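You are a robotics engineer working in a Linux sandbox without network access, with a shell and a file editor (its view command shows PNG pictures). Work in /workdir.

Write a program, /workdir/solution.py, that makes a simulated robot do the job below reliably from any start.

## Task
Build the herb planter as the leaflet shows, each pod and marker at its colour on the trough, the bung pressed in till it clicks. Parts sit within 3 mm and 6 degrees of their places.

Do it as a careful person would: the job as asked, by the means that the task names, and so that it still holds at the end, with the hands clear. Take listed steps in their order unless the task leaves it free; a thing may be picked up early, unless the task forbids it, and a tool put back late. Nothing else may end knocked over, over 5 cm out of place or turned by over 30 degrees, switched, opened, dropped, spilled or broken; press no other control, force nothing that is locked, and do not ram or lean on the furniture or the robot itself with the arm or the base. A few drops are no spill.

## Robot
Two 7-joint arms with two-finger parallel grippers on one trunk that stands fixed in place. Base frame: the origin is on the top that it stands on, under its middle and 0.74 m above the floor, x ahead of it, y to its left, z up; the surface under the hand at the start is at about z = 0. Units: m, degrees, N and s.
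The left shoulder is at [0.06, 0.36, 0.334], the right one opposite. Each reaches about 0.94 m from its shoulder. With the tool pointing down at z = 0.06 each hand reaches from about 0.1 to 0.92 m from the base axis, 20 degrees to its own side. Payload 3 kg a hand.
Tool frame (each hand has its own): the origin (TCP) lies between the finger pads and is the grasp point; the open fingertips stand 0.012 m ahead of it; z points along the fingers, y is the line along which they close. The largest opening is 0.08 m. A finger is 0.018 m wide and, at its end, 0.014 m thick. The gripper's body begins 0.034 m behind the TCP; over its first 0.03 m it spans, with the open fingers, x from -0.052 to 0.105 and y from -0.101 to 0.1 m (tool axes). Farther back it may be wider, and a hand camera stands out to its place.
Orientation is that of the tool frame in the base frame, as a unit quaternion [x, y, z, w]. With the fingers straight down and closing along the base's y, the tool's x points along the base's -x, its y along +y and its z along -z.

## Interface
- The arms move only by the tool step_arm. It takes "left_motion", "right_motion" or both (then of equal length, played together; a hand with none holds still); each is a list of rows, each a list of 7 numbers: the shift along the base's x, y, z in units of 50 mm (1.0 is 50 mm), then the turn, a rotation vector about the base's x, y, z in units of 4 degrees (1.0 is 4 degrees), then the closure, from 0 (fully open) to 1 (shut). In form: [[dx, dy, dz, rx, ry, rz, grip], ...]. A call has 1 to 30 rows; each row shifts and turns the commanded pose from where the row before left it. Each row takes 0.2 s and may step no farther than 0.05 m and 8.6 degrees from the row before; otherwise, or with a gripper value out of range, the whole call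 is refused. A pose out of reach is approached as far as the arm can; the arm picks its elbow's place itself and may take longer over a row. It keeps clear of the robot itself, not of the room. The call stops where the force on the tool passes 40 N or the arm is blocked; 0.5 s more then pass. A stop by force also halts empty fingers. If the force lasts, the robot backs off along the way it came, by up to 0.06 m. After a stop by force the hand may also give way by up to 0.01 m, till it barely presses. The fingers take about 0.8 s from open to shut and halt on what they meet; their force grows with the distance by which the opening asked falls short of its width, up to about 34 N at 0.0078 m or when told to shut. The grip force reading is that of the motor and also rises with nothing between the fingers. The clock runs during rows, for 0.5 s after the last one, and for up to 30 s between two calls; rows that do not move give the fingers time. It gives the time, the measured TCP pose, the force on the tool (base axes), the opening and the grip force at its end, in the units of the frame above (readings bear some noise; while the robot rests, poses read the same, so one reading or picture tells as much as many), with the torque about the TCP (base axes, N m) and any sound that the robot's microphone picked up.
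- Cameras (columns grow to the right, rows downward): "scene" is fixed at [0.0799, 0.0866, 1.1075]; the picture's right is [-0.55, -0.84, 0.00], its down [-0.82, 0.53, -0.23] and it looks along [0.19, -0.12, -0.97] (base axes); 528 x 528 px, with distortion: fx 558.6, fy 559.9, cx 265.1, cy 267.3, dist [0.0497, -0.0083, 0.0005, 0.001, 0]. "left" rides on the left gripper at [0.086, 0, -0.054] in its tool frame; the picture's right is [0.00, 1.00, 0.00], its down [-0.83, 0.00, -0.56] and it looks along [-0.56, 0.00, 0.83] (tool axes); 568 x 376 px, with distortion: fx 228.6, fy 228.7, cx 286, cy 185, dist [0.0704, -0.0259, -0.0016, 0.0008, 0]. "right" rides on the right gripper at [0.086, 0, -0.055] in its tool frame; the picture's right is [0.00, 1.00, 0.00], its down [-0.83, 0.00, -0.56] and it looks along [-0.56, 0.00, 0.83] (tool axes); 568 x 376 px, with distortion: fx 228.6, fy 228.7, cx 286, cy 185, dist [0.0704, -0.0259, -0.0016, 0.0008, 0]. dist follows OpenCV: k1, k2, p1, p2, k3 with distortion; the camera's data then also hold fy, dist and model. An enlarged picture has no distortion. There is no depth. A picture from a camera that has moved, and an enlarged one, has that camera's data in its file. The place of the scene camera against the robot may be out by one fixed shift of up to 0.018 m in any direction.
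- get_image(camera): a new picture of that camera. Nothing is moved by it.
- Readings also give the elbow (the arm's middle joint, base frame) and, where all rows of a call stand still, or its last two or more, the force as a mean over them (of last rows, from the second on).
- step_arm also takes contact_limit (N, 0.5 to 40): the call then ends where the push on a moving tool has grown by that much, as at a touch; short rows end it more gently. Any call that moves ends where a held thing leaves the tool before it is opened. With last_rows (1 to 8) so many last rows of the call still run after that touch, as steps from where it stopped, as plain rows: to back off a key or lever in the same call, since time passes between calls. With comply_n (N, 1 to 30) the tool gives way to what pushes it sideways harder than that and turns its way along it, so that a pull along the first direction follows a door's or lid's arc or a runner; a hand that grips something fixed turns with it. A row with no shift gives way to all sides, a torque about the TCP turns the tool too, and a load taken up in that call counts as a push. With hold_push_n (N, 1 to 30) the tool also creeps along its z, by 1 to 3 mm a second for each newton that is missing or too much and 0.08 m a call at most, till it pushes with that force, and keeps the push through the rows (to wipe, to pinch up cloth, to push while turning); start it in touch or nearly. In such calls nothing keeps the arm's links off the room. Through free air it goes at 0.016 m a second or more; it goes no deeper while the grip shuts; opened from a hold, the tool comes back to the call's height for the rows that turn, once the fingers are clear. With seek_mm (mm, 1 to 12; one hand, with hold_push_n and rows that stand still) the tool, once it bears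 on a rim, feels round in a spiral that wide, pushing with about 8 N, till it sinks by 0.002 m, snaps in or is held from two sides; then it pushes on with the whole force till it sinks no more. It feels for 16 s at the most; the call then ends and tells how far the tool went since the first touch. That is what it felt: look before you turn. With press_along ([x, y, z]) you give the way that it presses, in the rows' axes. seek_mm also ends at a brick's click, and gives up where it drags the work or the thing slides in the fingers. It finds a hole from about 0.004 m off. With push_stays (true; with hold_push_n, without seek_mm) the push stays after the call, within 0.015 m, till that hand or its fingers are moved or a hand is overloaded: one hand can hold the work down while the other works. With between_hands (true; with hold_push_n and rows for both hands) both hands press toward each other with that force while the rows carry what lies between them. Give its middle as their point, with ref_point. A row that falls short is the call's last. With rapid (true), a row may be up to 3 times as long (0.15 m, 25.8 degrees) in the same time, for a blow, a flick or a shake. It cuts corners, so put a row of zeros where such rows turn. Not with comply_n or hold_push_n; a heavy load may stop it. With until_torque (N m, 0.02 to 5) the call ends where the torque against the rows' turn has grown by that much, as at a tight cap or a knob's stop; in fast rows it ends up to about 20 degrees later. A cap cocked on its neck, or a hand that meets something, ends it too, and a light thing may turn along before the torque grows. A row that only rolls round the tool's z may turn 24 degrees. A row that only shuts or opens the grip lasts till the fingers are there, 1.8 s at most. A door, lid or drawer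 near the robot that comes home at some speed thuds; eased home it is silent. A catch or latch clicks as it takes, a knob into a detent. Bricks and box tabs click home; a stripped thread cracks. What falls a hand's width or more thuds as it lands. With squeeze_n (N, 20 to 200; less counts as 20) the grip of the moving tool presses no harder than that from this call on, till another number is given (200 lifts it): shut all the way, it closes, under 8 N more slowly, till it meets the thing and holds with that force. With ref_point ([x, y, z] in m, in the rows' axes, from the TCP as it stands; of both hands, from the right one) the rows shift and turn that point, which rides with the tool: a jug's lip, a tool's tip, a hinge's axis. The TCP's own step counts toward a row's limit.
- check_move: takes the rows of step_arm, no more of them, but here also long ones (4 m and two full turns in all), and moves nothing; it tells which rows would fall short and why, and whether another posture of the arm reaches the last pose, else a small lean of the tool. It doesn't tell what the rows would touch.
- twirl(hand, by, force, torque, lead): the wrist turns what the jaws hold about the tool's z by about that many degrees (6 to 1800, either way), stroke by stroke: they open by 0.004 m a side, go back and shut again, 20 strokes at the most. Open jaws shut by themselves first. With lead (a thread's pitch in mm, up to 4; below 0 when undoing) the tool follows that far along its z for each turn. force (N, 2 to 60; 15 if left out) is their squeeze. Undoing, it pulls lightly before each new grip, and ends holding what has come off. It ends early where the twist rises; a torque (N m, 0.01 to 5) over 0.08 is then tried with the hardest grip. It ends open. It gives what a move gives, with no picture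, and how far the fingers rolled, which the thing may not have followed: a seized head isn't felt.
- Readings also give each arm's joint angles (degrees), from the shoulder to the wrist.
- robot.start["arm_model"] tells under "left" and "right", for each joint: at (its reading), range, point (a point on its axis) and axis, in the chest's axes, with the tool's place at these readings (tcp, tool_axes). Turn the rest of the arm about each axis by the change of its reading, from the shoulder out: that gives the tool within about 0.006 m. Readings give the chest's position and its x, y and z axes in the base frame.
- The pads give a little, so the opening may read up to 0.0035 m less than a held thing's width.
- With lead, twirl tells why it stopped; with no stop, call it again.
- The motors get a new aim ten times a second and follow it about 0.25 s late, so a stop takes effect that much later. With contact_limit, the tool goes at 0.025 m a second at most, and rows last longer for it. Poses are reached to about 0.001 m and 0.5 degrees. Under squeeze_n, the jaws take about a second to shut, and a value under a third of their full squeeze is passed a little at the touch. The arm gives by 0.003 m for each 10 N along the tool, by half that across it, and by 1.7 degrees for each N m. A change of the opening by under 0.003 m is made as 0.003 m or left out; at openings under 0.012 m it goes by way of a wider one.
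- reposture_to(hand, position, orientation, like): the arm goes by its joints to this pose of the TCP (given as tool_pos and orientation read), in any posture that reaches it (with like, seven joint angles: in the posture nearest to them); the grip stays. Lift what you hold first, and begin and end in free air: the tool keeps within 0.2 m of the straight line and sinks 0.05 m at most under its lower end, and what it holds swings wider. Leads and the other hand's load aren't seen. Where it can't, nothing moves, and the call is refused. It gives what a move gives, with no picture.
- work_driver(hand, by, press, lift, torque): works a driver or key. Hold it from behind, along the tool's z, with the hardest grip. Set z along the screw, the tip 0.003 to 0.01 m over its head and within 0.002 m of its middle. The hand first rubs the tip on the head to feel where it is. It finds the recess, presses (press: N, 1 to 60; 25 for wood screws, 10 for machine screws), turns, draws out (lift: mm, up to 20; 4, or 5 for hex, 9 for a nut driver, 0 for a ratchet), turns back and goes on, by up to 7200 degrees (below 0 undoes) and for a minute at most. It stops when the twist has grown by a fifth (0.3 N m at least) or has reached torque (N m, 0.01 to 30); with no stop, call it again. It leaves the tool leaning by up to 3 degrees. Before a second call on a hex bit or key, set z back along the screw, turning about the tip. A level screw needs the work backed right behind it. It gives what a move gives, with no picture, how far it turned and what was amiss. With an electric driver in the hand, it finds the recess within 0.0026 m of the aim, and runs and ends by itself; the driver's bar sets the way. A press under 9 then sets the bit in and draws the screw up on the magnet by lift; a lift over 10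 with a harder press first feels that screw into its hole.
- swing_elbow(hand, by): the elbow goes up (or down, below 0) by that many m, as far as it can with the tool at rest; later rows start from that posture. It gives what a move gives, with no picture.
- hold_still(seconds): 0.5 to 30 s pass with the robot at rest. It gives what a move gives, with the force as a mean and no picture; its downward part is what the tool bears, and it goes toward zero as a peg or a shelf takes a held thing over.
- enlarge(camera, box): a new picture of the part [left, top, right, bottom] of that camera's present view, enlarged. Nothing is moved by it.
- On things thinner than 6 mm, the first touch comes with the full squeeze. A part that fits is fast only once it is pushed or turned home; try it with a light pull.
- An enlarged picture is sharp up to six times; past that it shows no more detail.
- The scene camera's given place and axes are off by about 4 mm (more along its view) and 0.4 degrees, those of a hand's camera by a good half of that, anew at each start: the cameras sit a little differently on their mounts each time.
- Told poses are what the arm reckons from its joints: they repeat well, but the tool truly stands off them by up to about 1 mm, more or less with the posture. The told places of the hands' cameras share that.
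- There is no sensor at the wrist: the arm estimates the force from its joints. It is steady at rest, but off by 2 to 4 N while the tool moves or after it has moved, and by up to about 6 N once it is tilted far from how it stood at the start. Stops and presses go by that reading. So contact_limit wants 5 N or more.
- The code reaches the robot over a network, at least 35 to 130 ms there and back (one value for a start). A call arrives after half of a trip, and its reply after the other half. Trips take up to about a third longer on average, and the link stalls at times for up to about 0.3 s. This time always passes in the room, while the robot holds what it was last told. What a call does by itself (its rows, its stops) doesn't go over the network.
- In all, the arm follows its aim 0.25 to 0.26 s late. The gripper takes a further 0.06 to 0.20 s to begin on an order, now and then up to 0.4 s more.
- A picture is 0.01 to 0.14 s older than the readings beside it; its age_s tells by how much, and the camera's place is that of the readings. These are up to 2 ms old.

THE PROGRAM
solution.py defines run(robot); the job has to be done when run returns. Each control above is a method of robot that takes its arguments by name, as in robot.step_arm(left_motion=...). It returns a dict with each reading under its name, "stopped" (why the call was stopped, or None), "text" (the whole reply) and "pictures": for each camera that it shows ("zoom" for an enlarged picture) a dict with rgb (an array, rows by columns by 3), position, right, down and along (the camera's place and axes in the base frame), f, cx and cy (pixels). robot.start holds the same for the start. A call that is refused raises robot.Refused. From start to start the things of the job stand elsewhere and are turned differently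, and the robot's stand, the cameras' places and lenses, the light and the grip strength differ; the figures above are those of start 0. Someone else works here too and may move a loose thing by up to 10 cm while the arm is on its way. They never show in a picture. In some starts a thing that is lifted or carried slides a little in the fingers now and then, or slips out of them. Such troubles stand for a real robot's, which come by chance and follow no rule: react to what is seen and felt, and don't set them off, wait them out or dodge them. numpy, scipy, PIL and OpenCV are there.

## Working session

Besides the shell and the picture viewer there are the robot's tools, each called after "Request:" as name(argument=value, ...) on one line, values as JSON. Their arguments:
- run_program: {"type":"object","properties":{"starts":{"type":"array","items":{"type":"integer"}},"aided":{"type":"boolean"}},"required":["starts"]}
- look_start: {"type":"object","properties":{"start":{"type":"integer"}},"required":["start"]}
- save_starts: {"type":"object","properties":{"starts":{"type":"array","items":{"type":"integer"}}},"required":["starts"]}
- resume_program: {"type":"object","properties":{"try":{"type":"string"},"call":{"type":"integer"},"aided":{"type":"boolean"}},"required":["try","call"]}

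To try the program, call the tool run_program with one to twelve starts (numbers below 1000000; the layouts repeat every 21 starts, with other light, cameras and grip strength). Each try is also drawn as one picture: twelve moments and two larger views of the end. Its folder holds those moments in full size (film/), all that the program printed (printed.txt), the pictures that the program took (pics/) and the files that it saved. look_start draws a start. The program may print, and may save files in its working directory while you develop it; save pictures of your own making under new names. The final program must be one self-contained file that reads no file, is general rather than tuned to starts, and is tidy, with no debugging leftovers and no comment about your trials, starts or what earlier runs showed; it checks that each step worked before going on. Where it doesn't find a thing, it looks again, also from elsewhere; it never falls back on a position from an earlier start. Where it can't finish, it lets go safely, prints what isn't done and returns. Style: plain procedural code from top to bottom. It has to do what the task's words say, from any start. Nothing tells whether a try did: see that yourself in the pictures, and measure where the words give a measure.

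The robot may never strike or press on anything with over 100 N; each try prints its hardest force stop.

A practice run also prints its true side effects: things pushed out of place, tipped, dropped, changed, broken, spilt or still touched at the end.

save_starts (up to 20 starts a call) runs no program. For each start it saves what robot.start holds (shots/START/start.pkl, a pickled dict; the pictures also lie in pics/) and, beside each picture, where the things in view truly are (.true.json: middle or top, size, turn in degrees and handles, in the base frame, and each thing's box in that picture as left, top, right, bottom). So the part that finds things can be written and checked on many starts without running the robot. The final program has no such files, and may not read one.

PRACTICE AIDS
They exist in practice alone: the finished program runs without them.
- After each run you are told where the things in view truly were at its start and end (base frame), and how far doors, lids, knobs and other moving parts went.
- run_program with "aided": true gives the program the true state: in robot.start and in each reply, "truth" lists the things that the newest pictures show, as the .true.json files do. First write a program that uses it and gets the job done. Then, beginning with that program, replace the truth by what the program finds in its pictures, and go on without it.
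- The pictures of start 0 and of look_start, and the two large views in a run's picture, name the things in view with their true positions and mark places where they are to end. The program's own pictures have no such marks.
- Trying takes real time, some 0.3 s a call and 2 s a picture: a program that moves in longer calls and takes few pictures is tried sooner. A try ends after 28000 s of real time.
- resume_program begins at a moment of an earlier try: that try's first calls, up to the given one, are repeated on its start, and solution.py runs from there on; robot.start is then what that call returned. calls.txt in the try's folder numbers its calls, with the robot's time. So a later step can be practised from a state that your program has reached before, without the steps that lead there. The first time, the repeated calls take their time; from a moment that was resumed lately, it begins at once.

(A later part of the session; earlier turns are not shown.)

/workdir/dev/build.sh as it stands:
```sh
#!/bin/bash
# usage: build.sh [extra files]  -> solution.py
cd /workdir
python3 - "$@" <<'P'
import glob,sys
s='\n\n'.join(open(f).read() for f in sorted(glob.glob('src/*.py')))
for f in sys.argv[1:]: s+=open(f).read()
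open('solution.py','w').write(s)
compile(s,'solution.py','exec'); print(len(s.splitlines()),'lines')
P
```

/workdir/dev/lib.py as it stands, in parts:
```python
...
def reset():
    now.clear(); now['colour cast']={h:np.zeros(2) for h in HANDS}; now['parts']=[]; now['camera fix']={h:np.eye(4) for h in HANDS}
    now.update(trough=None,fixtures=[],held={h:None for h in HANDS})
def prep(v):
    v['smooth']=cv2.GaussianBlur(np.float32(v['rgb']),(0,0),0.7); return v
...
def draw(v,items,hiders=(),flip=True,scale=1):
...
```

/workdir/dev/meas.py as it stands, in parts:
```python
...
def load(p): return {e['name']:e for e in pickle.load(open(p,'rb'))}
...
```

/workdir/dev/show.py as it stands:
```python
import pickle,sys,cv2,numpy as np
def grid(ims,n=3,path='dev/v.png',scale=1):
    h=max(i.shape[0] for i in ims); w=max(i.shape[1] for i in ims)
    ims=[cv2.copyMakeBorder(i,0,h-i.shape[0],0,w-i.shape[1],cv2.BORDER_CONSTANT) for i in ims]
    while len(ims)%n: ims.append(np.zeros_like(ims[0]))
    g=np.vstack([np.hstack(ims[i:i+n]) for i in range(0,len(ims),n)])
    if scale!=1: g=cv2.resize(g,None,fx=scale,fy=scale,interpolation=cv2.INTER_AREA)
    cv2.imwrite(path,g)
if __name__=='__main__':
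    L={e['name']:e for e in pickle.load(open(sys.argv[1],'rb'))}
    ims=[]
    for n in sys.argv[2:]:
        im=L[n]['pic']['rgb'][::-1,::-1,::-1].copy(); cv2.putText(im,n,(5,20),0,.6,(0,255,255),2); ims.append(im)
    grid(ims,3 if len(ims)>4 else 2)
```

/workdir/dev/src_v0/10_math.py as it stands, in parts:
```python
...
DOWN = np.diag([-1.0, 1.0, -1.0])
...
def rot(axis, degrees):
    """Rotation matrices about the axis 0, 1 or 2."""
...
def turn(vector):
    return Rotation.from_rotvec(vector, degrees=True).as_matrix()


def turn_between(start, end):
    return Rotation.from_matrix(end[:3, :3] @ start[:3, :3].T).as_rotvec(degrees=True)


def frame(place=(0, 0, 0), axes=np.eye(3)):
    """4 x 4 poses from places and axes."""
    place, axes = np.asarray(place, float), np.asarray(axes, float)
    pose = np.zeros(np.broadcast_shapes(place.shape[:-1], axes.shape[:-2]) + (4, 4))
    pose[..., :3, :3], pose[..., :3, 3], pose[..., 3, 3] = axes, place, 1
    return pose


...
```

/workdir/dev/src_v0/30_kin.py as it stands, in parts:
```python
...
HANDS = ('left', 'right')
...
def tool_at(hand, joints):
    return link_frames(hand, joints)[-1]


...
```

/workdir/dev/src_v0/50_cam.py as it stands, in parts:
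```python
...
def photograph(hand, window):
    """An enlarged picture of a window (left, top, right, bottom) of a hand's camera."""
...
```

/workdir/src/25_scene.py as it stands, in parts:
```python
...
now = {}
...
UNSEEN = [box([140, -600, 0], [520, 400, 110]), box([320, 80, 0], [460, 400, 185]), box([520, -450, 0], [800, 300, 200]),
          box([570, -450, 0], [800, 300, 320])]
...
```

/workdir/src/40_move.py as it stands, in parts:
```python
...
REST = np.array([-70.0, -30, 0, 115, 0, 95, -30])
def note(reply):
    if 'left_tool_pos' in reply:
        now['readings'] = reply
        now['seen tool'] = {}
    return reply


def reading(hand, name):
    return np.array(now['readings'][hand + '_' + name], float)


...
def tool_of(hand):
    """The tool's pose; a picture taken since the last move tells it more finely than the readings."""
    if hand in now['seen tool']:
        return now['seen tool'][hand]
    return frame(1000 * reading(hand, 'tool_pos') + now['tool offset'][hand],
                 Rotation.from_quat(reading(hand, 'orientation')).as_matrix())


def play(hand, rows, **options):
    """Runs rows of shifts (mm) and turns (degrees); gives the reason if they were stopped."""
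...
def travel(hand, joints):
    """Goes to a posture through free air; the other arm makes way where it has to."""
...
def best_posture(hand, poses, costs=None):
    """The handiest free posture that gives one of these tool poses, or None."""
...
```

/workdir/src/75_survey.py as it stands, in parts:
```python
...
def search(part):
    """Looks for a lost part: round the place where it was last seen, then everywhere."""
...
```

```bash
cd /workdir && head -c 3800 runs/016_start0/printed.txt; wc -l solution.py src/*.py | tail -20; sed -n 30,70p runs/016_start0/calls.txt | tr '\n' ';'; ls runs/016_start0/pics | grep png | tr '\n' ' '
```

```text
[  39  16] survey ['green', 'purple', 'yellow'] [347.34 -81.66   0.15   0.05 -87.24] {'left': array([ 1.55, -1.29, -1.37, -0.12, -0.14,  0.12]), 'right': array([-1.95,  2.46, -2.5 , -0.07, -0.04,  0.1 ])}
    plate 0.64 | basket 0.56 | basket 0.54 | basket 0.43 | green pod 0.53 | purple pod 0.54 | yellow pod 0.56 | dome 0.67 | dome 0.66 | dome 0.53 | green marker 0.74 | purple marker 0.65 | yellow marker 0.76 | bung 0.64 | tube 0.48 | float 0.77 | post 0.92 | post 0.82 | bar 0.78
[  39  16] == plate: left cost 7 lean 0 yaw 169 at [ 203. -100.   10.    0.   79.]  (0s)
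[  82  17]    refit 0.75 (was 0.64) [ 0.92 -0.49 -0.79] tilt 0.1 free 0.75/0.2
[  86  18]    refit 0.74 (was 0.64) [ 0.05 -0.07  0.16] tilt 0.1 free 0.74/0.4
[  93  18]    held 22.9 [-0.07  0.04  0.32  0.28  0.3   0.23]
[  96  20]    in hand 0.62 bottom [-1.17  0.21  0.28] top [-1.09  0.17  0.27] turn [-0.14 -0.3   0.02]
[  96  20]    trough 0.68 [ 0.32  0.54 -0.22 -0.01]
[  98  22]    in hand 0.58 bottom [ 0.46 -0.22 -0.24] top [ 0.42 -0.21 -0.24] turn [0.06 0.16 0.16]
[  98  22]    trough 0.66 [ 0.02  0.03 -0.1  -0.01]
[ 102  22]      stopped: stopped in row 8 (left hand): the force on the tool changed by as much as was asked; the commanded pose now lies on the row's line, as far along as the tool got sound: None
[ 102  22]    sink left 10.3 F [ 0.6  0.2 -0.9] drift [ 0.6 -0.6] at [ 0.66  8.39 70.75] open 22.9
[ 107  22]      stopped: stopped in row 3 (left hand): it sank and bears again, or is held from two sides; the commanded pose is now the measured one sound: None
[ 107  22]    push moved [-1.4  1.8 -5.5] F [ 0.6 -0.3 -0.1] | t: 107.9 left_tool_pos: [0.352, -0.0482, 0.0793] left_orientation: [-0.025, 1.0, 0.001, 0.001] left_contact_force: [0.6, -0.3, -0.1] left_mean force: [0.42, 1.02, 6.58] left_moment: [0.1, 0.08, -0.01] left_opening: 0.0229 left_gripper_force: 33.9 left_joint an
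[ 109  22]      stopped: stopped in row 3 (left hand): the force on the tool changed by as much as was asked; the commanded pose now lies on the row's line, as far along as the tool got sound: None
[ 109  22]    sink left 4.8 F [ 0.5 -0.5  0.6] drift [0.1 0. ] at [-1.11  7.27 65.46] open 22.9
[ 112  23]    confirm 0.71 [ 2.1   1.39 -0.11  0.28 -0.03 -0.01]
[ 112  23] == basket: left cost 10 lean 0 yaw -155 at [ 369. -297.   10.    0.   85.]  (14s)
[ 131  24]    refit 0.48 (was 0.43) [ 0.53 -0.72  0.6 ] tilt 0.2 free 0.48/0.9
[ 135  25]    refit 0.28 (was 0.43) [ 0.07  0.05 -0.04] tilt 0.1 free 0.28/0.8
[ 139  25]      stopped: stopped in row 11 (left hand): the force on the tool changed by as much as was asked; the commanded pose now lies on the row's line, as far along as the tool go sound: None
Trying again: the hand met something on its way to the basket.
[ 140  25] == basket: right cost 8 lean 8 yaw -174 at [ 369. -298.   10.    0.  111.]  (14s)
[ 168  26]    refit 0.04 (was 0.43) [10.95 -4.05 -0.17] tilt 0.0 free 0.04/3.3
Trying again: the basket is not where it was.
[ 168  26] == basket: left cost 12 lean 0 yaw 48 at [ 290. -338.   10.    0.  123.]  (12s)
The left arm would not go there: it found no way there; nothing moved
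Trying again: the left arm found no free way.
[ 187  26] == basket: left cost 11 lean 0 yaw 48 at [ 290. -338.   10.    0.  123.]  (11s)
The left arm would not go there: it found no way there; nothing moved
Trying again: the left arm found no free way.
[ 200  26] == basket: left cost 11 lean 0 yaw 48 at [ 290. -338.   10.    0.  123.]  (12s)
The left arm would not go there: it found no way there; nothing moved
Trying again: the left arm found no free way.
[ 214  26] == basket: left cost 11 lean 0 yaw 48 at [ 290. -338.   10.    0.  123.]  (11s)
The left arm would not go there: it found no way there; nothing moved
Trying again: the left arm found no free way.  1822 solution.py
     6 src/00_head.py
   149 src/10_math.py
   123 src/20_parts.py
    52 src/25_scene.py
    79 src/30_kin.py
   124 src/32_clear.py
   115 src/40_move.py
    75 src/50_cam.py
    68 src/55_colour.py
   191 src/60_fit.py
   210 src/65_find.py
   170 src/70_plan.py
    77 src/75_survey.py
   201 src/80_handle.py
    78 src/90_run.py
  3540 total
30 36.0 s step_arm;31 36.0 s enlarge;32 36.1 s enlarge;33 39.0 s reposture_to;34 39.7 s step_arm;35 39.8 s enlarge;36 39.9 s enlarge;37 72.0 s step_arm;38 76.1 s reposture_to;39 78.9 s reposture_to;40 81.5 s reposture_to;41 82.2 s step_arm;42 82.3 s enlarge;43 86.6 s step_arm;44 86.7 s enlarge;45 89.4 s step_arm;46 91.6 s step_arm;47 93.9 s step_arm;48 95.4 s reposture_to;49 96.1 s step_arm;50 96.2 s enlarge;51 96.3 s enlarge;52 98.8 s step_arm;53 98.9 s enlarge;54 99.0 s enlarge;55 100.5 s step_arm;56 102.6 s step_arm;57 107.9 s step_arm;58 109.2 s step_arm;59 111.0 s step_arm;60 112.7 s step_arm;61 112.8 s enlarge;62 128.5 s step_arm;63 130.8 s reposture_to;64 131.6 s step_arm;65 131.6 s enlarge;66 135.9 s step_arm;67 136.0 s enlarge;68 139.0 s step_arm;69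 140.8 s step_arm;70 156.1 s step_arm;000_left.png 000_right.png 000_scene.png 006_zoom.png 007_zoom.png 011_zoom.png 012_zoom.png 015_zoom.png 016_zoom.png 020_zoom.png 021_zoom.png 027_zoom.png 028_zoom.png 032_zoom.png 033_zoom.png 036_zoom.png 037_zoom.png 041_zoom.png 042_zoom.png 050_zoom.png 053_zoom.png 060_zoom.png 061_zoom.png 063_zoom.png 064_zoom.png 073_zoom.png 078_zoom.png 081_zoom.png 092_zoom.png 
```

View /workdir/runs/016_start0/film.png

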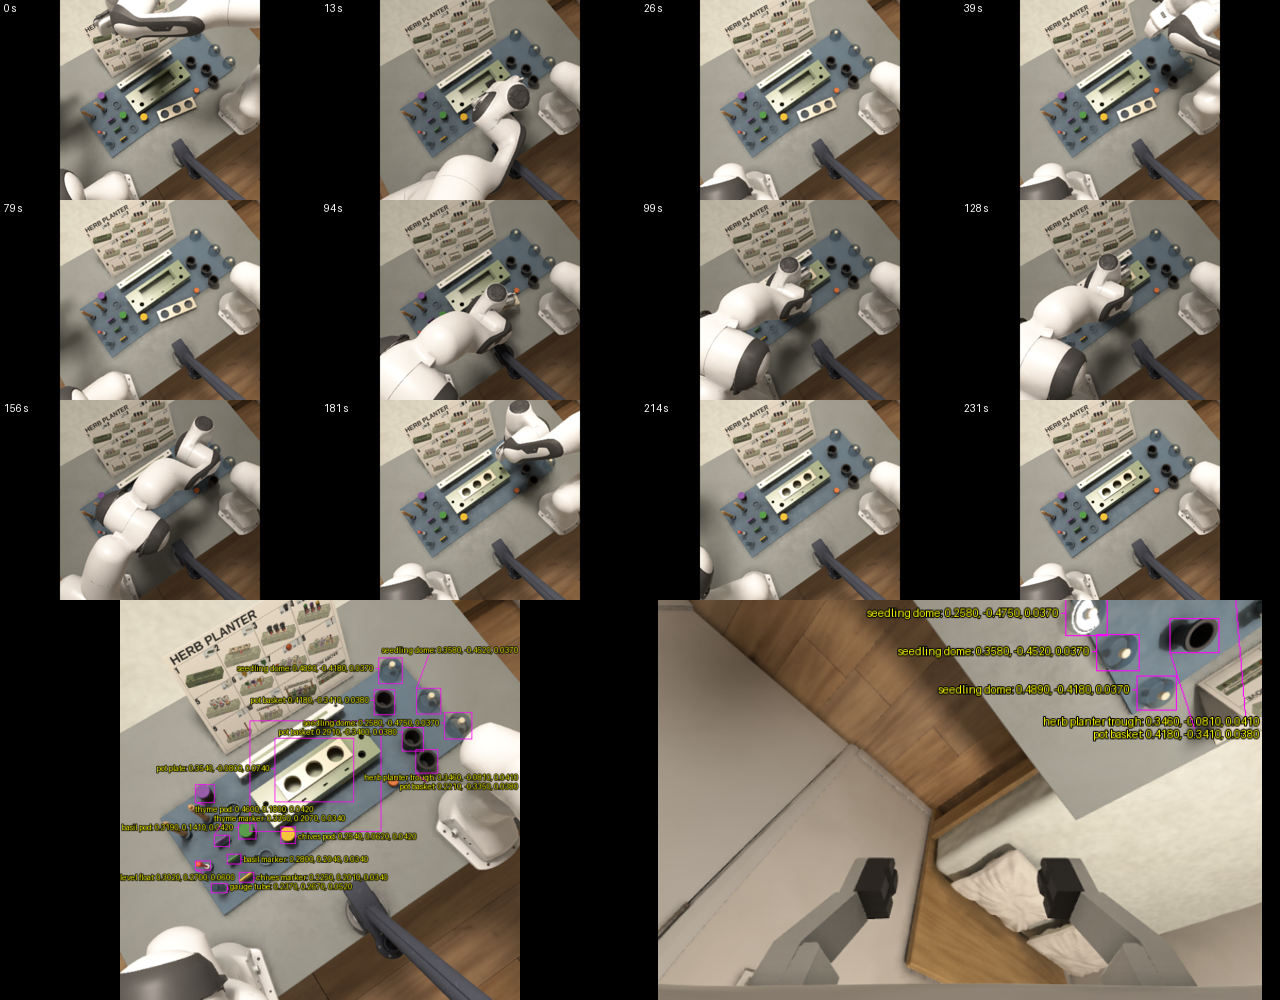

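```bash
cd /workdir && cat >> dev/lib.py <<'E'
def load_run(d):
    d=d if d.startswith('runs') else glob.glob('/workdir/runs/'+d+'*')[0]
    L=pickle.load(open(d+'/log.pkl','rb')); L['files']=sorted(glob.glob(d+'/pics/*_zoom.png'),key=lambda f:int(f.split('/')[-1].split('_')[0])); return L
def view_of(L,i):
    v=dict(L['views'][i]); v['rgb']=cv2.imread(L['files'][i])[:,:,::-1].copy(); v['id']=i; return prep(v)
def restore(L,e):
    reset(); now.update(pickle.loads(pickle.dumps(e['state']))); return [view_of(L,i) for i in e['views']],now['parts'][e['idx']]
def label(im,t): cv2.putText(im,t,(5,18),0,.55,(0,255,255),2); return im
E
cat > dev/ov.py <<'E'
exec(open('/workdir/dev/lib.py').read())
L=load_run(sys.argv[1]); ims=[]
for i in map(int,sys.argv[2:]):
    i-=1; E=[e for e in L['fits'] if e['views'][-1]==i or (i in e['views'] and e['tag']!='refit')]
    reset(); now.update(L['world']); v=view_of(L,i); items=[]
    for e in E:
        restore(L,e); items.append(('trough',e['result'][1]) if e['tag']=='trough' else (e['kind'],e['result'][1] if 'result' in e else e['pose']))
    ims.append(label(draw(v,items),str(i+1)+' '+' '.join(e['tag'] for e in E)))
grid(ims,3 if len(ims)>4 else 2)
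E
python3 dev/ov.py 016 18 19 20 21 22 23 24 25 26
```

```text
(no output)
```

View /workdir/dev/v.png

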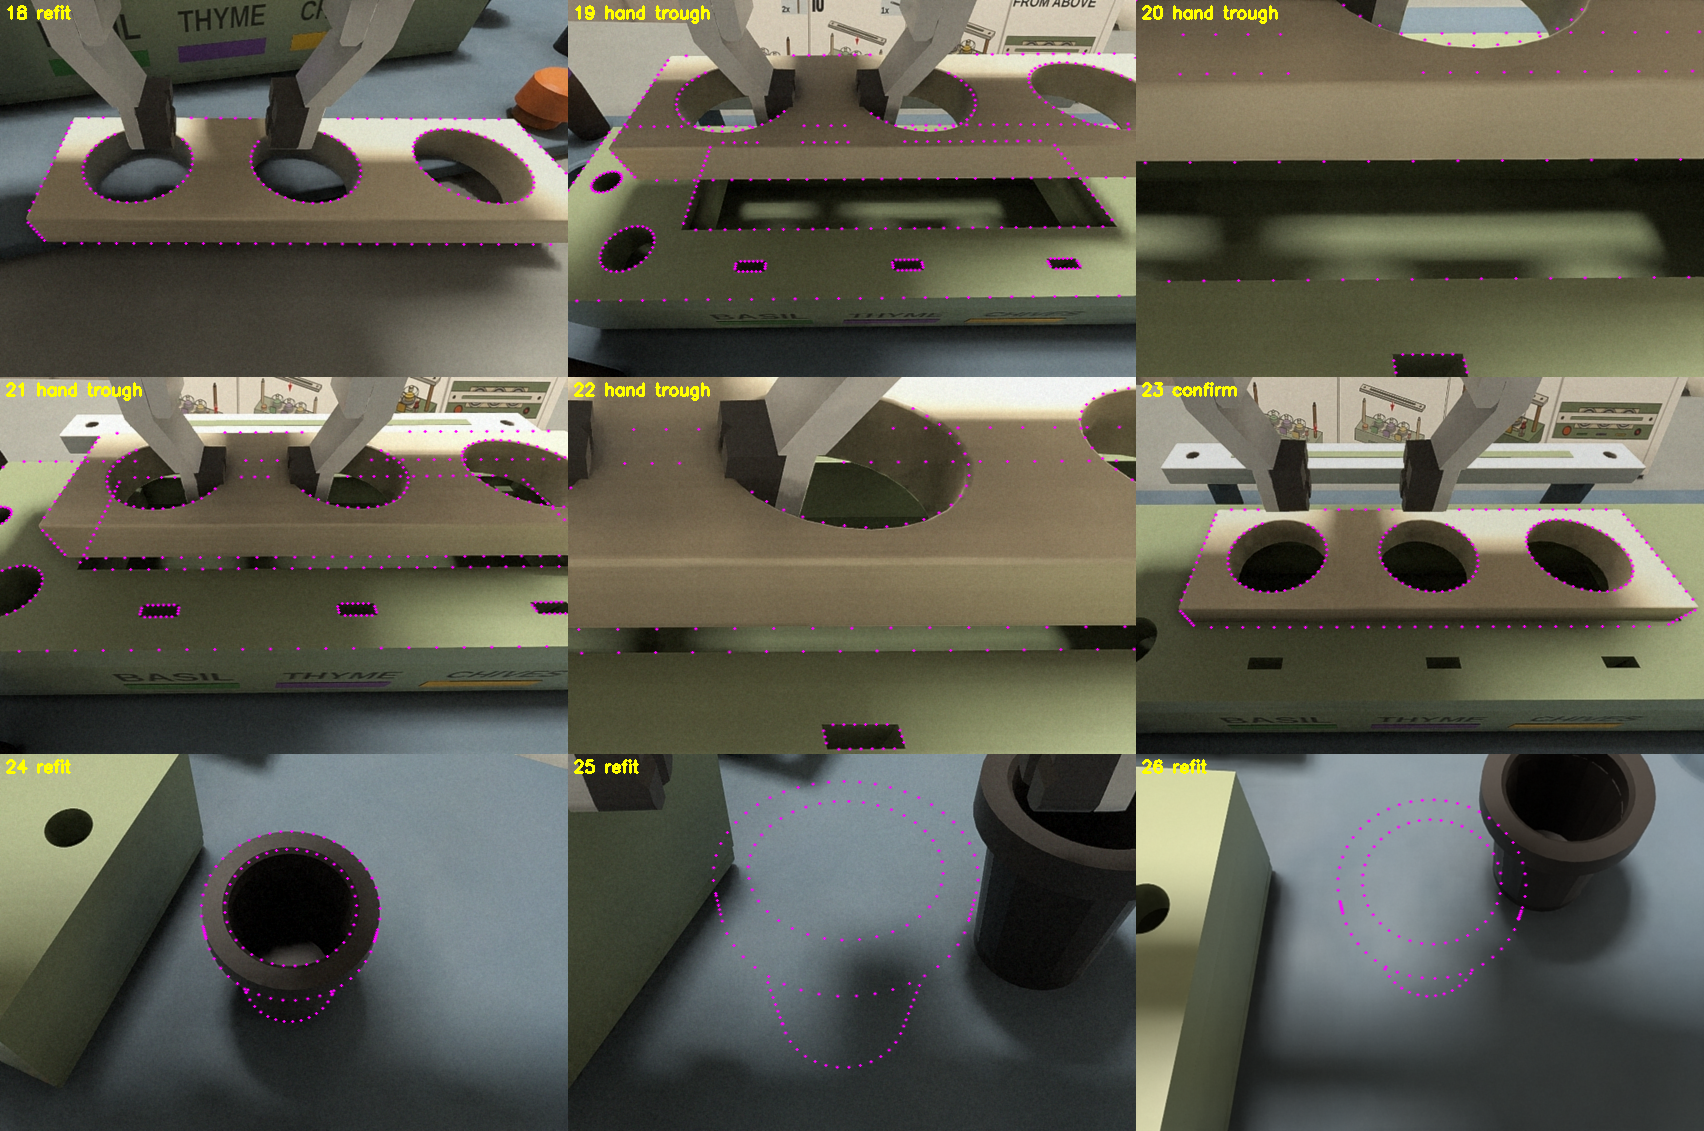

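```bash
cd /workdir && cat > dev/e8.py <<'E'

np.set_printoptions(precision=2,suppress=True,linewidth=190)
def run(robot):
    now.clear()
    now.update({'robot': robot, 'trough': None, 'fixtures': UNSEEN,'parts':[]})
    for name, first in (('closure', 0), ('held', None), ('camera fix', np.eye(4)), ('tool offset', np.zeros(3)), ('colour cast', np.zeros(2))):
        now[name] = dict.fromkeys(HANDS, first)
    note(robot.start); travel('right',REST); now['fixtures']=[]
    for hand,yaw,P in (('left',183,[352,-48,330]),('right',93,[352,-100,330])):
        q=best_posture(hand,[frame(P,rot(2,yaw)@DOWN)]); travel(hand,q); C=tool_at(hand,q); print(hand,q)
        def mv(d,n=1,rest=1,**o):
            nonlocal C
            d=np.array(list(d)+[0]*(6-len(d)),float); a=tool_of(hand)
            play(hand,[d/n]*n+[np.zeros(6)]*rest,**o); C=frame(C[:3,3]+d[:3],turn(d[3:])@C[:3,:3]); b=tool_of(hand)
            print('%-32s n%d r%d %s err'%(d,n,rest,'c' if o else ' '),(b-C)[:3,3].round(1),turn_between(C,b).round(2),'F',reading(hand,'contact_force'))
        c=dict(contact_limit=8)
        mv([0,0,0]); mv([0,0,0],rest=10); mv([0,0,-20],4,**c); mv([0,0,0],rest=10); mv([0,0,-4],3,**c); mv([0,0,-4],3,**c); mv([.6,0,-4],3,**c); mv([0,0,-4],3,**c); mv([0,-.6,-4],3,**c); mv([0,0,-4],3,**c)
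        mv([-.5,.5,0],**c); mv([0,0,-4],3,**c); mv([0,0,-2],2,**c); mv([0,0,-1],1,**c); mv([0,0,-10],7,**c); mv([0,0,8],2); mv([0,0,-4],3,**c); mv([0,0,-4],3,**c)
        mv([3,0,0],2); mv([-3,0,0],2); mv([0,3,0],2); mv([0,-3,0],2); mv([0,0,-4,0,0,.3],3,**c); mv([0,0,-4,.3,0,0],3,**c); mv([0,0,-4],3,**c); mv([0,0,-20],4,**c); mv([0,0,-20],4); mv([0,0,-20],14,**c)
    print(now['readings']['text']); print(list(now['readings']))
E
dev/build.sh dev/e8.py
```

```text
1766 lines
```

Request:
run_program(starts=[0], aided=true)

```text
start 0: the program ran to its end; ended at 105 s after 63 calls; force stops 0; side effects: none; picture: runs/017_start0/film.png
truly, at the start (base frame, m): herb planter trough middle [0.348, -0.083, 0.041], turned -87.0 degrees; pot plate middle [0.204, -0.101, 0.018], turned 79.0 degrees; pot basket middle [0.291, -0.34, 0.038], turned -77.0 degrees; seedling dome middle [0.258, -0.475, 0.037], turned 178.0 degrees; basil pod middle [0.319, 0.141, 0.042], turned -87.0 degrees; basil marker middle [0.28, 0.204, 0.034], turned -87.0 degrees; pot basket middle [0.221, -0.335, 0.038], turned 93.0 degrees; seedling dome middle [0.358, -0.452, 0.037], turned -9.0 degrees; thyme pod middle [0.46, 0.18, 0.042], turned -155.0 degrees; thyme marker middle [0.335, 0.207, 0.034], turned -87.0 degrees; pot basket middle [0.37, -0.299, 0.038], turned 141.0 degrees; seedling dome middle [0.489, -0.418, 0.037], turned -102.0 degrees; chives pod middle [0.254, 0.062, 0.042], turned -102.0 degrees; chives marker middle [0.225, 0.201, 0.034], turned -87.0 degrees; gauge tube middle [0.237, 0.267, 0.052], turned -87.0 degrees; level float middle [0.302, 0.27, 0.06], turned -87.0 degrees
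truly, at the end (base frame, m): herb planter trough middle [0.348, -0.083, 0.041], turned -87.0 degrees; pot plate middle [0.204, -0.101, 0.018], turned 79.0 degrees; pot basket middle [0.291, -0.34, 0.038], turned -77.0 degrees; basil pod middle [0.319, 0.141, 0.042], turned -87.0 degrees; basil marker middle [0.28, 0.204, 0.034], turned -87.0 degrees; seedling dome middle [0.358, -0.452, 0.037], turned -9.0 degrees; thyme pod middle [0.46, 0.18, 0.042], turned -155.0 degrees; thyme marker middle [0.335, 0.207, 0.034], turned -87.0 degrees; seedling dome middle [0.489, -0.418, 0.037], turned -102.0 degrees; chives pod middle [0.254, 0.062, 0.042], turned -102.0 degrees; chives marker middle [0.225, 0.201, 0.034], turned -87.0 degrees; gauge tube middle [0.237, 0.267, 0.052], turned -87.0 degrees; level float middle [0.302, 0.27, 0.06], turned -87.0 degrees; lamp post middle [0.405, 0.211, 0.095], turned -87.0 degrees; lamp post middle [0.402, 0.275, 0.095], turned -87.0 degrees; grow light bar middle [0.465, -0.077, 0.057], turned -87.0 degrees
      n2 r1   err [0.1 0.4 1.1] [ 0.08 -0.08 -0.  ] F [ 0.8  0.8 -0.7]
[ 0.  0. -4.  0.  0.  0.]        n3 r1 c err [ 0.  -0.4  1. ] [ 0.08 -0.08 -0.  ] F [ 0.1 -0.3  0.4]
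[ 0.  0. -4.  0.  0.  0.]        n3 r1 c err [ 0.  -0.2  1.2] [ 0.16  0.   -0.  ] F [0.3 0.4 0.5]
[3. 0. 0. 0. 0. 0.]              n2 r1   err [-0.3  0.3  1. ] [ 0.08 -0.08 -0.  ] F [-0.2  0.7  0.7]
[-3.  0.  0.  0.  0.  0.]        n2 r1   err [0.5 0.1 1. ] [ 0.08 -0.08 -0.  ] F [0.6 1.1 0. ]
[0. 3. 0. 0. 0. 0.]              n2 r1   err [0.2 0.4 0.9] [ 0.08 -0.08 -0.  ] F [ 0.6  0.3 -0.2]
[ 0. -3.  0.  0.  0.  0.]        n2 r1   err [ 0.1 -0.4  0.9] [ 0.08 -0.08 -0.  ] F [-0.2  0.9  0.2]
[ 0.   0.  -4.   0.   0.   0.3]  n3 r1 c err [ 0.2 -0.3  1.3] [ 0.08 -0.08 -0.3 ] F [ 0.   1.2 -0.2]
[ 0.   0.  -4.   0.3  0.   0. ]  n3 r1 c err [ 0.1 -0.2  1.5] [-0.22 -0.08 -0.3 ] F [-0.3  0.8 -0.4]
[ 0.  0. -4.  0.  0.  0.]        n3 r1 c err [ 0.2 -0.   1.6] [-0.22 -0.08 -0.3 ] F [-1.2  0.7  0.6]
[  0.   0. -20.   0.   0.   0.]  n4 r1 c err [ 0.4 -0.   1. ] [-0.3  -0.16 -0.3 ] F [-0.1  0.8  0.5]
[  0.   0. -20.   0.   0.   0.]  n4 r1   err [0.3 0.1 1.4] [-0.3  -0.16 -0.3 ] F [-0.2  1.3  0.1]
[  0.   0. -20.   0.   0.   0.]  n14 r1 c err [ 0.4 -0.   2.1] [-0.3  -0.16 -0.3 ] F [-0.8  1.7  0. ]
t: 104.5
left_tool_pos: [0.1885, 0.7143, 0.5571]
left_orientation: [-0.343, 0.939, 0.0, -0.001]
left_contact_force: [-0.2, 0.1, 0.6]
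left_moment: [0.05, -0.24, -0.01]
left_opening: 0.0799
left_gripper_force: 0.1
left_joint angles: [-67.1, -30.0, -2.0, 115.0, -1.0, 95.0, -28.8]
left_elbow: [0.0241, 0.2811, 0.6491]
right_tool_pos: [0.3525, -0.1001, 0.1991]
right_orientation: [0.725, -0.688, 0.001, -0.001]
right_contact_force: [-0.8, 1.7, 0.0]
right_moment: [-0.2, 0.0, -0.04]
right_opening: 0.0799
right_gripper_force: 0.1
right_joint angles: [19.4, -15.1, 23.6, 156.4, 9.8, 37.9, -58.5]
right_elbow: [0.0399, -0.3321, 0.6591]
right joints allow a turn about the tool's z of: [210.0, -160.0]
chest position: [-0.0001, -0.0001, 0.334]
chest axes: [[1.0, 0.0, 0.0], [0.0, 1.0, 0.0], [0.0, 0.0, 1.0]]
['stopped', 'text', 't', 'left_tool_pos', 'left_orientation', 'left_contact_force', 'left_moment', 'left_opening', 'left_gripper_force', 'left_joint angles', 'left_elbow', 'right_tool_pos', 'right_orientation', 'right_contact_force', 'right_moment', 'right_opening', 'right_gripper_force', 'right_joint angles', 'right_elbow', "right joints allow a turn about the tool's z of", 'chest position', 'chest axes', 'truth', 'pictures']
```

```bash
cd /workdir && head -58 runs/017_start0/printed.txt | cut -c1-130
```

```text
left [  33.92   -8.07   19.84  127.64    3.16   60.   -125.  ]
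[0. 0. 0. 0. 0. 0.]              n1 r1   err [ 0.2 -0.3 -0.2] [ 0.12 -0.11 -0.02] F [ 1.   1.  -1.6]
[0. 0. 0. 0. 0. 0.]              n1 r10   err [ 0.2 -0.3 -0.2] [ 0.12 -0.11 -0.02] F [ 1.   0.9 -1.7]
[  0.   0. -20.   0.   0.   0.]  n4 r1 c err [-0.5  0.2 -0.1] [ 0.12 -0.11 -0.02] F [-0.5  0.1  0.4]
[0. 0. 0. 0. 0. 0.]              n1 r10   err [-0.4  0.2  0. ] [ 0.12 -0.11 -0.02] F [-0.5  0.1  0.4]
[ 0.  0. -4.  0.  0.  0.]        n3 r1 c err [-0.4 -0.   0.3] [ 0.12 -0.11 -0.02] F [-0.6  0.3  0.5]
[ 0.  0. -4.  0.  0.  0.]        n3 r1 c err [-0.2 -0.2  0.6] [ 0.12 -0.11 -0.02] F [-0.8  0.2  0.4]
[ 0.6  0.  -4.   0.   0.   0. ]  n3 r1 c err [-0.3  0.1  0.5] [ 0.12 -0.11 -0.02] F [-0.3  0.   0.9]
[ 0.  0. -4.  0.  0.  0.]        n3 r1 c err [ 0.1 -0.3  0.5] [ 0.12 -0.11 -0.02] F [ 0.1 -0.1  1.2]
[ 0.  -0.6 -4.   0.   0.   0. ]  n3 r1 c err [0.1 0.2 0.6] [ 0.12 -0.11 -0.02] F [0.3 0.5 0.7]
[ 0.  0. -4.  0.  0.  0.]        n3 r1 c err [0.1 0.1 0.6] [ 0.12 -0.11 -0.02] F [0.3 0.5 0.7]
[-0.5  0.5  0.   0.   0.   0. ]  n1 r1 c err [-0.3  0.2  0.5] [ 0.12 -0.11 -0.02] F [0.5 0.5 0.2]
[ 0.  0. -4.  0.  0.  0.]        n3 r1 c err [-0.5  0.2  0.8] [ 0.12 -0.11 -0.02] F [0.  0.1 0.7]
[ 0.  0. -2.  0.  0.  0.]        n2 r1 c err [-0.1  0.1  0.8] [ 0.12 -0.11 -0.02] F [-0.3  0.2  0.5]
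[ 0.  0. -1.  0.  0.  0.]        n1 r1 c err [-0.2 -0.2  0.9] [ 0.12 -0.11 -0.02] F [-0.2  0.5  0.8]
[  0.   0. -10.   0.   0.   0.]  n7 r1 c err [-0.2 -0.   0.6] [ 0.12 -0.11 -0.02] F [-0.2  0.7  0.5]
[0. 0. 8. 0. 0. 0.]              n2 r1   err [-0.1 -0.2  0.5] [ 0.12 -0.11 -0.02] F [ 0.   0.8 -1.5]
[ 0.  0. -4.  0.  0.  0.]        n3 r1 c err [-0.2 -0.2  0.6] [ 0.12 -0.11 -0.02] F [-0.4  0.7  0.7]
[ 0.  0. -4.  0.  0.  0.]        n3 r1 c err [-0.5 -0.2  1.3] [ 0.12 -0.11 -0.02] F [-0.7  0.2  1.1]
[3. 0. 0. 0. 0. 0.]              n2 r1   err [ 0.3 -0.   1.3] [ 0.12 -0.11 -0.02] F [-1.4  0.4  0.3]
[-3.  0.  0.  0.  0.  0.]        n2 r1   err [ 0.  -0.4  1. ] [ 0.12 -0.11 -0.02] F [0.5 1.1 0. ]
[0. 3. 0. 0. 0. 0.]              n2 r1   err [ 0.2 -0.1  0.8] [ 0.12 -0.11 -0.02] F [-0.3  0.2  0. ]
[ 0. -3.  0.  0.  0.  0.]        n2 r1   err [-0.1  0.5  0.8] [ 0.12 -0.11 -0.02] F [-0.5  1.5 -0.3]
[ 0.   0.  -4.   0.   0.   0.3]  n3 r1 c err [-0.3  0.6  1.4] [ 0.12 -0.11 -0.32] F [-0.3  1.6  0.7]
[ 0.   0.  -4.   0.3  0.   0. ]  n3 r1 c err [-0.3  0.5  1. ] [-0.18 -0.11 -0.32] F [0.2 1.3 1.5]
[ 0.  0. -4.  0.  0.  0.]        n3 r1 c err [-0.1  0.2  1.5] [-0.18 -0.11 -0.32] F [-0.2  1.1  1.3]
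[  0.   0. -20.   0.   0.   0.]  n4 r1 c err [0.  0.1 1.1] [-0.18 -0.11 -0.32] F [-0.3  0.7  1.1]
[  0.   0. -20.   0.   0.   0.]  n4 r1   err [ 0.1 -0.2  1.3] [-0.18 -0.11 -0.32] F [0.1 0.8 1.2]
[  0.   0. -20.   0.   0.   0.]  n14 r1 c err [-0.4 -0.   1.7] [-0.18 -0.11 -0.32] F [ 1.3 -0.2  1.2]
right [ 18.88 -29.45  21.2  146.4   11.63  61.85 -61.  ]
[0. 0. 0. 0. 0. 0.]              n1 r1   err [-0.5 -0.3  0.2] [ 0.08 -0.08 -0.  ] F [-0.5  0.9 -0.8]
[0. 0. 0. 0. 0. 0.]              n1 r10   err [-0.5 -0.3  0.2] [ 0.08 -0.08 -0.  ] F [-0.5  1.  -0.7]
[  0.   0. -20.   0.   0.   0.]  n4 r1 c err [ 0.1  0.1 -0.2] [ 0.08 -0.08 -0.  ] F [-0.4  0.2  0.6]
[0. 0. 0. 0. 0. 0.]              n1 r10   err [ 0.1  0.1 -0.2] [ 0.08 -0.08 -0.  ] F [-0.3  0.1  0.6]
[ 0.  0. -4.  0.  0.  0.]        n3 r1 c err [ 0.4  0.2 -0.1] [ 0.08 -0.08 -0.  ] F [-0.1  0.1  0.6]
[ 0.  0. -4.  0.  0.  0.]        n3 r1 c err [0.3 0.2 0.5] [ 0.08 -0.08 -0.  ] F [-0.5  0.8  0.4]
[ 0.6  0.  -4.   0.   0.   0. ]  n3 r1 c err [-0.3  0.5  0.6] [ 0.08 -0.08 -0.  ] F [-0.4  0.8  0.5]
[ 0.  0. -4.  0.  0.  0.]        n3 r1 c err [0.  0.3 0.8] [ 0.08 -0.08 -0.  ] F [-0.4  1.4  0.6]
[ 0.  -0.6 -4.   0.   0.   0. ]  n3 r1 c err [0.  0.2 0.3] [ 0.08 -0.08 -0.  ] F [0.  1.7 0. ]
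[ 0.  0. -4.  0.  0.  0.]        n3 r1 c err [0.  0.3 1. ] [ 0.08 -0.08 -0.  ] F [-0.4  2.2  0.1]
[-0.5  0.5  0.   0.   0.   0. ]  n1 r1 c err [ 0.5 -0.2  1.1] [ 0.08 -0.08 -0.  ] F [-0.4  2.2  0.1]
[ 0.  0. -4.  0.  0.  0.]        n3 r1 c err [-0.3  0.3  0.8] [ 0.08 -0.08 -0.  ] F [-0.3  1.6 -0.3]
[ 0.  0. -2.  0.  0.  0.]        n2 r1 c err [-0.6  0.3  0.6] [ 0.16  0.   -0.  ] F [-0.8  1.5  0. ]
[ 0.  0. -1.  0.  0.  0.]        n1 r1 c err [ 0.4 -0.2  0.5] [ 0.08 -0.08 -0.  ] F [-0.5  1.3 -0.6]
[  0.   0. -10.   0.   0.   0.]  n7 r1 c err [0.  0.2 1.1] [ 0.08 -0.08 -0.  ] F [0.7 1.5 0.1]
[0. 0. 8. 0. 0. 0.]              n2 r1   err [0.1 0.4 1.1] [ 0.08 -0.08 -0.  ] F [ 0.8  0.8 -0.7]
[ 0.  0. -4.  0.  0.  0.]        n3 r1 c err [ 0.  -0.4  1. ] [ 0.08 -0.08 -0.  ] F [ 0.1 -0.3  0.4]
[ 0.  0. -4.  0.  0.  0.]        n3 r1 c err [ 0.  -0.2  1.2] [ 0.16  0.   -0.  ] F [0.3 0.4 0.5]
[3. 0. 0. 0. 0. 0.]              n2 r1   err [-0.3  0.3  1. ] [ 0.08 -0.08 -0.  ] F [-0.2  0.7  0.7]
[-3.  0.  0.  0.  0.  0.]        n2 r1   err [0.5 0.1 1. ] [ 0.08 -0.08 -0.  ] F [0.6 1.1 0. ]
[0. 3. 0. 0. 0. 0.]              n2 r1   err [0.2 0.4 0.9] [ 0.08 -0.08 -0.  ] F [ 0.6  0.3 -0.2]
[ 0. -3.  0.  0.  0.  0.]        n2 r1   err [ 0.1 -0.4  0.9] [ 0.08 -0.08 -0.  ] F [-0.2  0.9  0.2]
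[ 0.   0.  -4.   0.   0.   0.3]  n3 r1 c err [ 0.2 -0.3  1.3] [ 0.08 -0.08 -0.3 ] F [ 0.   1.2 -0.2]
[ 0.   0.  -4.   0.3  0.   0. ]  n3 r1 c err [ 0.1 -0.2  1.5] [-0.22 -0.08 -0.3 ] F [-0.3  0.8 -0.4]
[ 0.  0. -4.  0.  0.  0.]        n3 r1 c err [ 0.2 -0.   1.6] [-0.22 -0.08 -0.3 ] F [-1.2  0.7  0.6]
[  0.   0. -20.   0.   0.   0.]  n4 r1 c err [ 0.4 -0.   1. ] [-0.3  -0.16 -0.3 ] F [-0.1  0.8  0.5]
[  0.   0. -20.   0.   0.   0.]  n4 r1   err [0.3 0.1 1.4] [-0.3  -0.16 -0.3 ] F [-0.2  1.3  0.1]
[  0.   0. -20.   0.   0.   0.]  n14 r1 c err [ 0.4 -0.   2.1] [-0.3  -0.16 -0.3 ] F [-0.8  1.7  0. ]
```

```bash
cd /workdir && cat > dev/e8.py <<'E'

np.set_printoptions(precision=3,suppress=True,linewidth=190)
def run(robot):
    now.clear()
    now.update({'robot': robot, 'trough': None, 'fixtures': UNSEEN,'parts':[]})
    for name, first in (('closure', 0), ('held', None), ('camera fix', np.eye(4)), ('tool offset', np.zeros(3)), ('colour cast', np.zeros(2))):
        now[name] = dict.fromkeys(HANDS, first)
    note(robot.start); travel('right',REST); now['fixtures']=[]
    hand='left'
    q=best_posture(hand,[frame([352,-48,330],rot(2,183)@DOWN)]); travel(hand,q); C=tool_at(hand,q)
    def look(): photograph(hand,[0,0,100,66]); return tool_of(hand)
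    print('reposture err',(look()-C)[:3,3],turn_between(C,tool_of(hand)), now['tool offset'])
    def mv(name,rows):
        a=tool_of(hand); play(hand,[np.array(r,float) for r in rows]+[np.zeros(6)]); b=look()
        print('%-22s moved'%name,(b-a)[:3,3].round(2),turn_between(a,b).round(3))
    for t in (.1,.15,.2,.25,.3,.45,.7): mv('rz %.2f'%t,[[0,0,-2,0,0,t]])
    mv('rx .2',[[0,0,2,.2,0,0]]); mv('rx .35',[[0,0,2,.35,0,0]])
    mv('detour .1',[[0,0,2,0,0,1],[0,0,0,0,0,-.9]]); mv('detour .2',[[0,0,2,0,0,1],[0,0,0,0,0,-.8]]); mv('detour rx .15',[[0,0,2,.15,0,1],[0,0,0,0,0,-1]])
    mv('10x.15deg',[[0,0,-1,0,0,.15]]*10); mv('10x.37deg',[[0,0,1,0,0,.37]]*10)
    mv('28x(.04,.06,.14)',[[.04,.06,.14,0,0,0]]*28); mv('28x(.26,-.34,-1.02)',[[.26,-.34,-1.02,0,0,0]]*28); mv('28x(.1,.2,.5)',[[.1,.2,.5,0,0,0]]*28)
E
dev/build.sh dev/e8.py
```

```text
1766 lines
```

Request:
run_program(starts=[0], aided=true)

```text
start 0: the program ran to its end; ended at 47 s after 38 calls; force stops 0; side effects: none; picture: runs/018_start0/film.png
truly, at the start (base frame, m): herb planter trough middle [0.348, -0.083, 0.041], turned -87.0 degrees; pot plate middle [0.204, -0.101, 0.018], turned 79.0 degrees; pot basket middle [0.291, -0.34, 0.038], turned -77.0 degrees; seedling dome middle [0.258, -0.475, 0.037], turned 178.0 degrees; basil pod middle [0.319, 0.141, 0.042], turned -87.0 degrees; basil marker middle [0.28, 0.204, 0.034], turned -87.0 degrees; pot basket middle [0.221, -0.335, 0.038], turned 93.0 degrees; seedling dome middle [0.358, -0.452, 0.037], turned -9.0 degrees; thyme pod middle [0.46, 0.18, 0.042], turned -155.0 degrees; thyme marker middle [0.335, 0.207, 0.034], turned -87.0 degrees; pot basket middle [0.37, -0.299, 0.038], turned 141.0 degrees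; seedling dome middle [0.489, -0.418, 0.037], turned -102.0 degrees; chives pod middle [0.254, 0.062, 0.042], turned -102.0 degrees; chives marker middle [0.225, 0.201, 0.034], turned -87.0 degrees; gauge tube middle [0.237, 0.267, 0.052], turned -87.0 degrees; level float middle [0.302, 0.27, 0.06], turned -87.0 degrees
truly, at the end (base frame, m): herb planter trough middle [0.348, -0.083, 0.041], turned -87.0 degrees; pot plate middle [0.204, -0.101, 0.018], turned 79.0 degrees; pot basket middle [0.291, -0.34, 0.038], turned -77.0 degrees; seedling dome middle [0.258, -0.475, 0.037], turned 178.0 degrees; pot basket middle [0.221, -0.335, 0.038], turned 93.0 degrees; seedling dome middle [0.358, -0.452, 0.037], turned -9.0 degrees; thyme pod middle [0.46, 0.18, 0.042], turned -155.0 degrees; pot basket middle [0.37, -0.299, 0.038], turned 141.0 degrees; seedling dome middle [0.489, -0.418, 0.037], turned -102.0 degrees; lamp post middle [0.405, 0.211, 0.095], turned -87.0 degrees; lamp post middle [0.402, 0.275, 0.095], turned -87.0 degrees; grow light bar middle [0.465, -0.077, 0.057], turned -87.0 degrees; filler bung middle [0.229, -0.243, 0.021], turned -93.0 degrees; planter parts board middle [0.35, -0.083, 0.025], turned -87.0 degrees; herb planter leaflet middle [0.637, -0.123, 0.133], turned -89.0 degrees
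reposture err [ 0.588  0.074 -0.252] [ 0.151 -0.027 -0.076] {'left': array([ 0.588,  0.574, -0.052]), 'right': array([0., 0., 0.])}
rz 0.10                moved [ 0.4   0.18 -1.39] [-0.017  0.003  0.068]
rz 0.15                moved [-0.18  0.08 -1.82] [-0.015 -0.016  0.004]
rz 0.20                moved [ 0.04  0.13 -2.09] [-0.002  0.004  0.513]
rz 0.25                moved [-0.11 -0.29 -2.38] [ 0.012  0.015 -0.001]
rz 0.30                moved [-0.15  0.14 -1.7 ] [0.005 0.001 0.514]
rz 0.45                moved [ 0.08  0.06 -2.64] [-0.005 -0.026  0.493]
rz 0.70                moved [ 0.26 -0.17 -1.8 ] [-0.045 -0.002  0.492]
rx .2                  moved [-0.19 -0.09  1.99] [ 0.017 -0.006  0.001]
rx .35                 moved [0.06 0.12 2.13] [ 0.729  0.148 -0.017]
detour .1              moved [ 0.01 -0.15  2.66] [0.006 0.038 0.374]
detour .2              moved [-0.29  0.1   1.58] [-0.002 -0.015 -0.003]
detour rx .15          moved [-0.01  0.32  2.25] [0.031 0.033 0.208]
10x.15deg              moved [  0.2   -0.24 -10.57] [0.017 0.025 1.513]
10x.37deg              moved [-0.46  0.2   9.92] [0.06  0.024 3.551]
28x(.04,.06,.14)       moved [0.18 2.93 2.72] [-0.01   0.012 -0.026]
28x(.26,-.34,-1.02)    moved [  8.9   -8.12 -27.8 ] [-0.017 -0.003  0.005]
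28x(.1,.2,.5)          moved [ 2.29  5.42 13.91] [ 0.003  0.005 -0.013]
```

```bash
cd /workdir && python3 - <<'E'
exec(open('/workdir/dev/lib.py').read())
import re,json
L=load_run('016')
for i,v in enumerate(L['views']):
    t=[e for e in L['events'] if e[0]<=i][-1][1]
    p=np.array(json.loads(re.search(v['hand']+r'_tool_pos: (\[.*?\])',t).group(1)))*1000
    q=Rotation.from_quat(json.loads(re.search(v['hand']+r'_orientation: (\[.*?\])',t).group(1))).as_matrix()
    print(i+1,v['hand'],(v['tool'][:3,3]-p)@q,turn_between(q,v['tool'])@q, v['told'][:3,3])
E
cat runs/018_start0/pics/00[3-5]_zoom.json | head -c 1500; ls runs/018_start0/pics | head
```

```text
1 left [-0.8   0.59 -0.28] [-0.06  0.    0.09] [289.5 -89.8 498. ]
2 left [-0.83  0.59 -0.19] [-0.06  0.    0.09] [289.5 -89.8 497.9]
3 left [-0.83  0.69  0.21] [0.04 0.04 0.03] [141.5 -81.  292.3]
4 left [-0.83  0.69  0.21] [0.04 0.04 0.03] [141.5 -81.  292.3]
5 left [ 0.55  0.46 -0.  ] [ 0.03 -0.01 -0.02] [345.9  61.1 431. ]
6 left [ 0.55  0.47 -0.  ] [ 0.02 -0.01 -0.02] [345.9  61.1 431. ]
7 left [ 0.45 -0.55  0.18] [ 0.01 -0.06  0.08] [409.9 116.5 416.5]
8 left [ 0.45 -0.55  0.18] [ 0.01 -0.06  0.08] [409.9 116.5 416.5]
9 right [0.28 0.85 0.08] [-0.04  0.05 -0.01] [ 256.5 -330.5  425.4]
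10 right [0.28 0.84 0.08] [-0.03  0.05 -0.01] [ 256.5 -330.5  425.4]
11 right [-0.61  0.68 -0.24] [ 0.03  0.02 -0.07] [ 342.7 -425.2  454.7]
12 right [-0.61  0.69 -0.24] [ 0.02  0.02 -0.07] [ 342.7 -425.2  454.7]
13 right [-0.36  0.19  0.08] [-0.03 -0.07  0.02] [ 382.8 -308.9  369. ]
14 right [-0.36  0.19  0.08] [-0.03 -0.07  0.02] [ 382.8 -308.9  369. ]
15 right [-0.65 -1.07 -0.23] [ 0.08 -0.08  0.09] [ 443.  -312.   425.8]
16 right [-0.65 -1.07 -0.23] [ 0.08 -0.08  0.09] [ 443.  -312.   425.8]
17 left [-0.49  1.13  0.02] [-0.    0.03  0.04] [125.9 -50.4 178.5]
18 left [-0.79  0.58  0.19] [-0.08  0.07 -0.05] [126.1 -52.  101.7]
19 left [-0.9   0.6   0.14] [-0.03  0.12 -0.  ] [268.8 -51.6 173.4]
20 left [-0.9   0.6   0.14] [-0.03  0.12 -0.  ] [268.8 -51.6 173.4]
21 left [-0.79  0.51  0.25] [-0.05  0.13  0.01] [267.8 -52.7 146.6]
22 left [-0.78  0.51  0.26] [-0.06  0.13  0.01] [267.8 -52.7 146.6]
23 left [-0.72  0.43  0.13] [0.01 0.07 0.03] [267.4 -52.  173.5]
24 left [-0.77  0.17  0.05] [-0.05 -0.03  0.  ] [ 292.9 -333.5  225.2]
25 left [-0.87  0.15  0.17] [-0.05  0.08 -0.  ] [ 291.9 -334.4  149.6]
26 right [0.23 0.75 0.15] [-0.03  0.07  0.1 ] [ 293.1 -305.2  235.3]
{"position": [0.4381, -0.0437, 0.3844], "right": [0.051, -0.9987, -0.0026], "down": [-0.8263, -0.0437, 0.5616], "along": [-0.561, -0.0265, -0.8275], "f": 1311.7, "cx": 1587.0, "cy": 1023.0, "age_s": 0.04}000_left.json
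000_left.png
000_right.json
000_right.png
000_scene.json
000_scene.png
005_zoom.json
005_zoom.png
007_zoom.json
007_zoom.png
```

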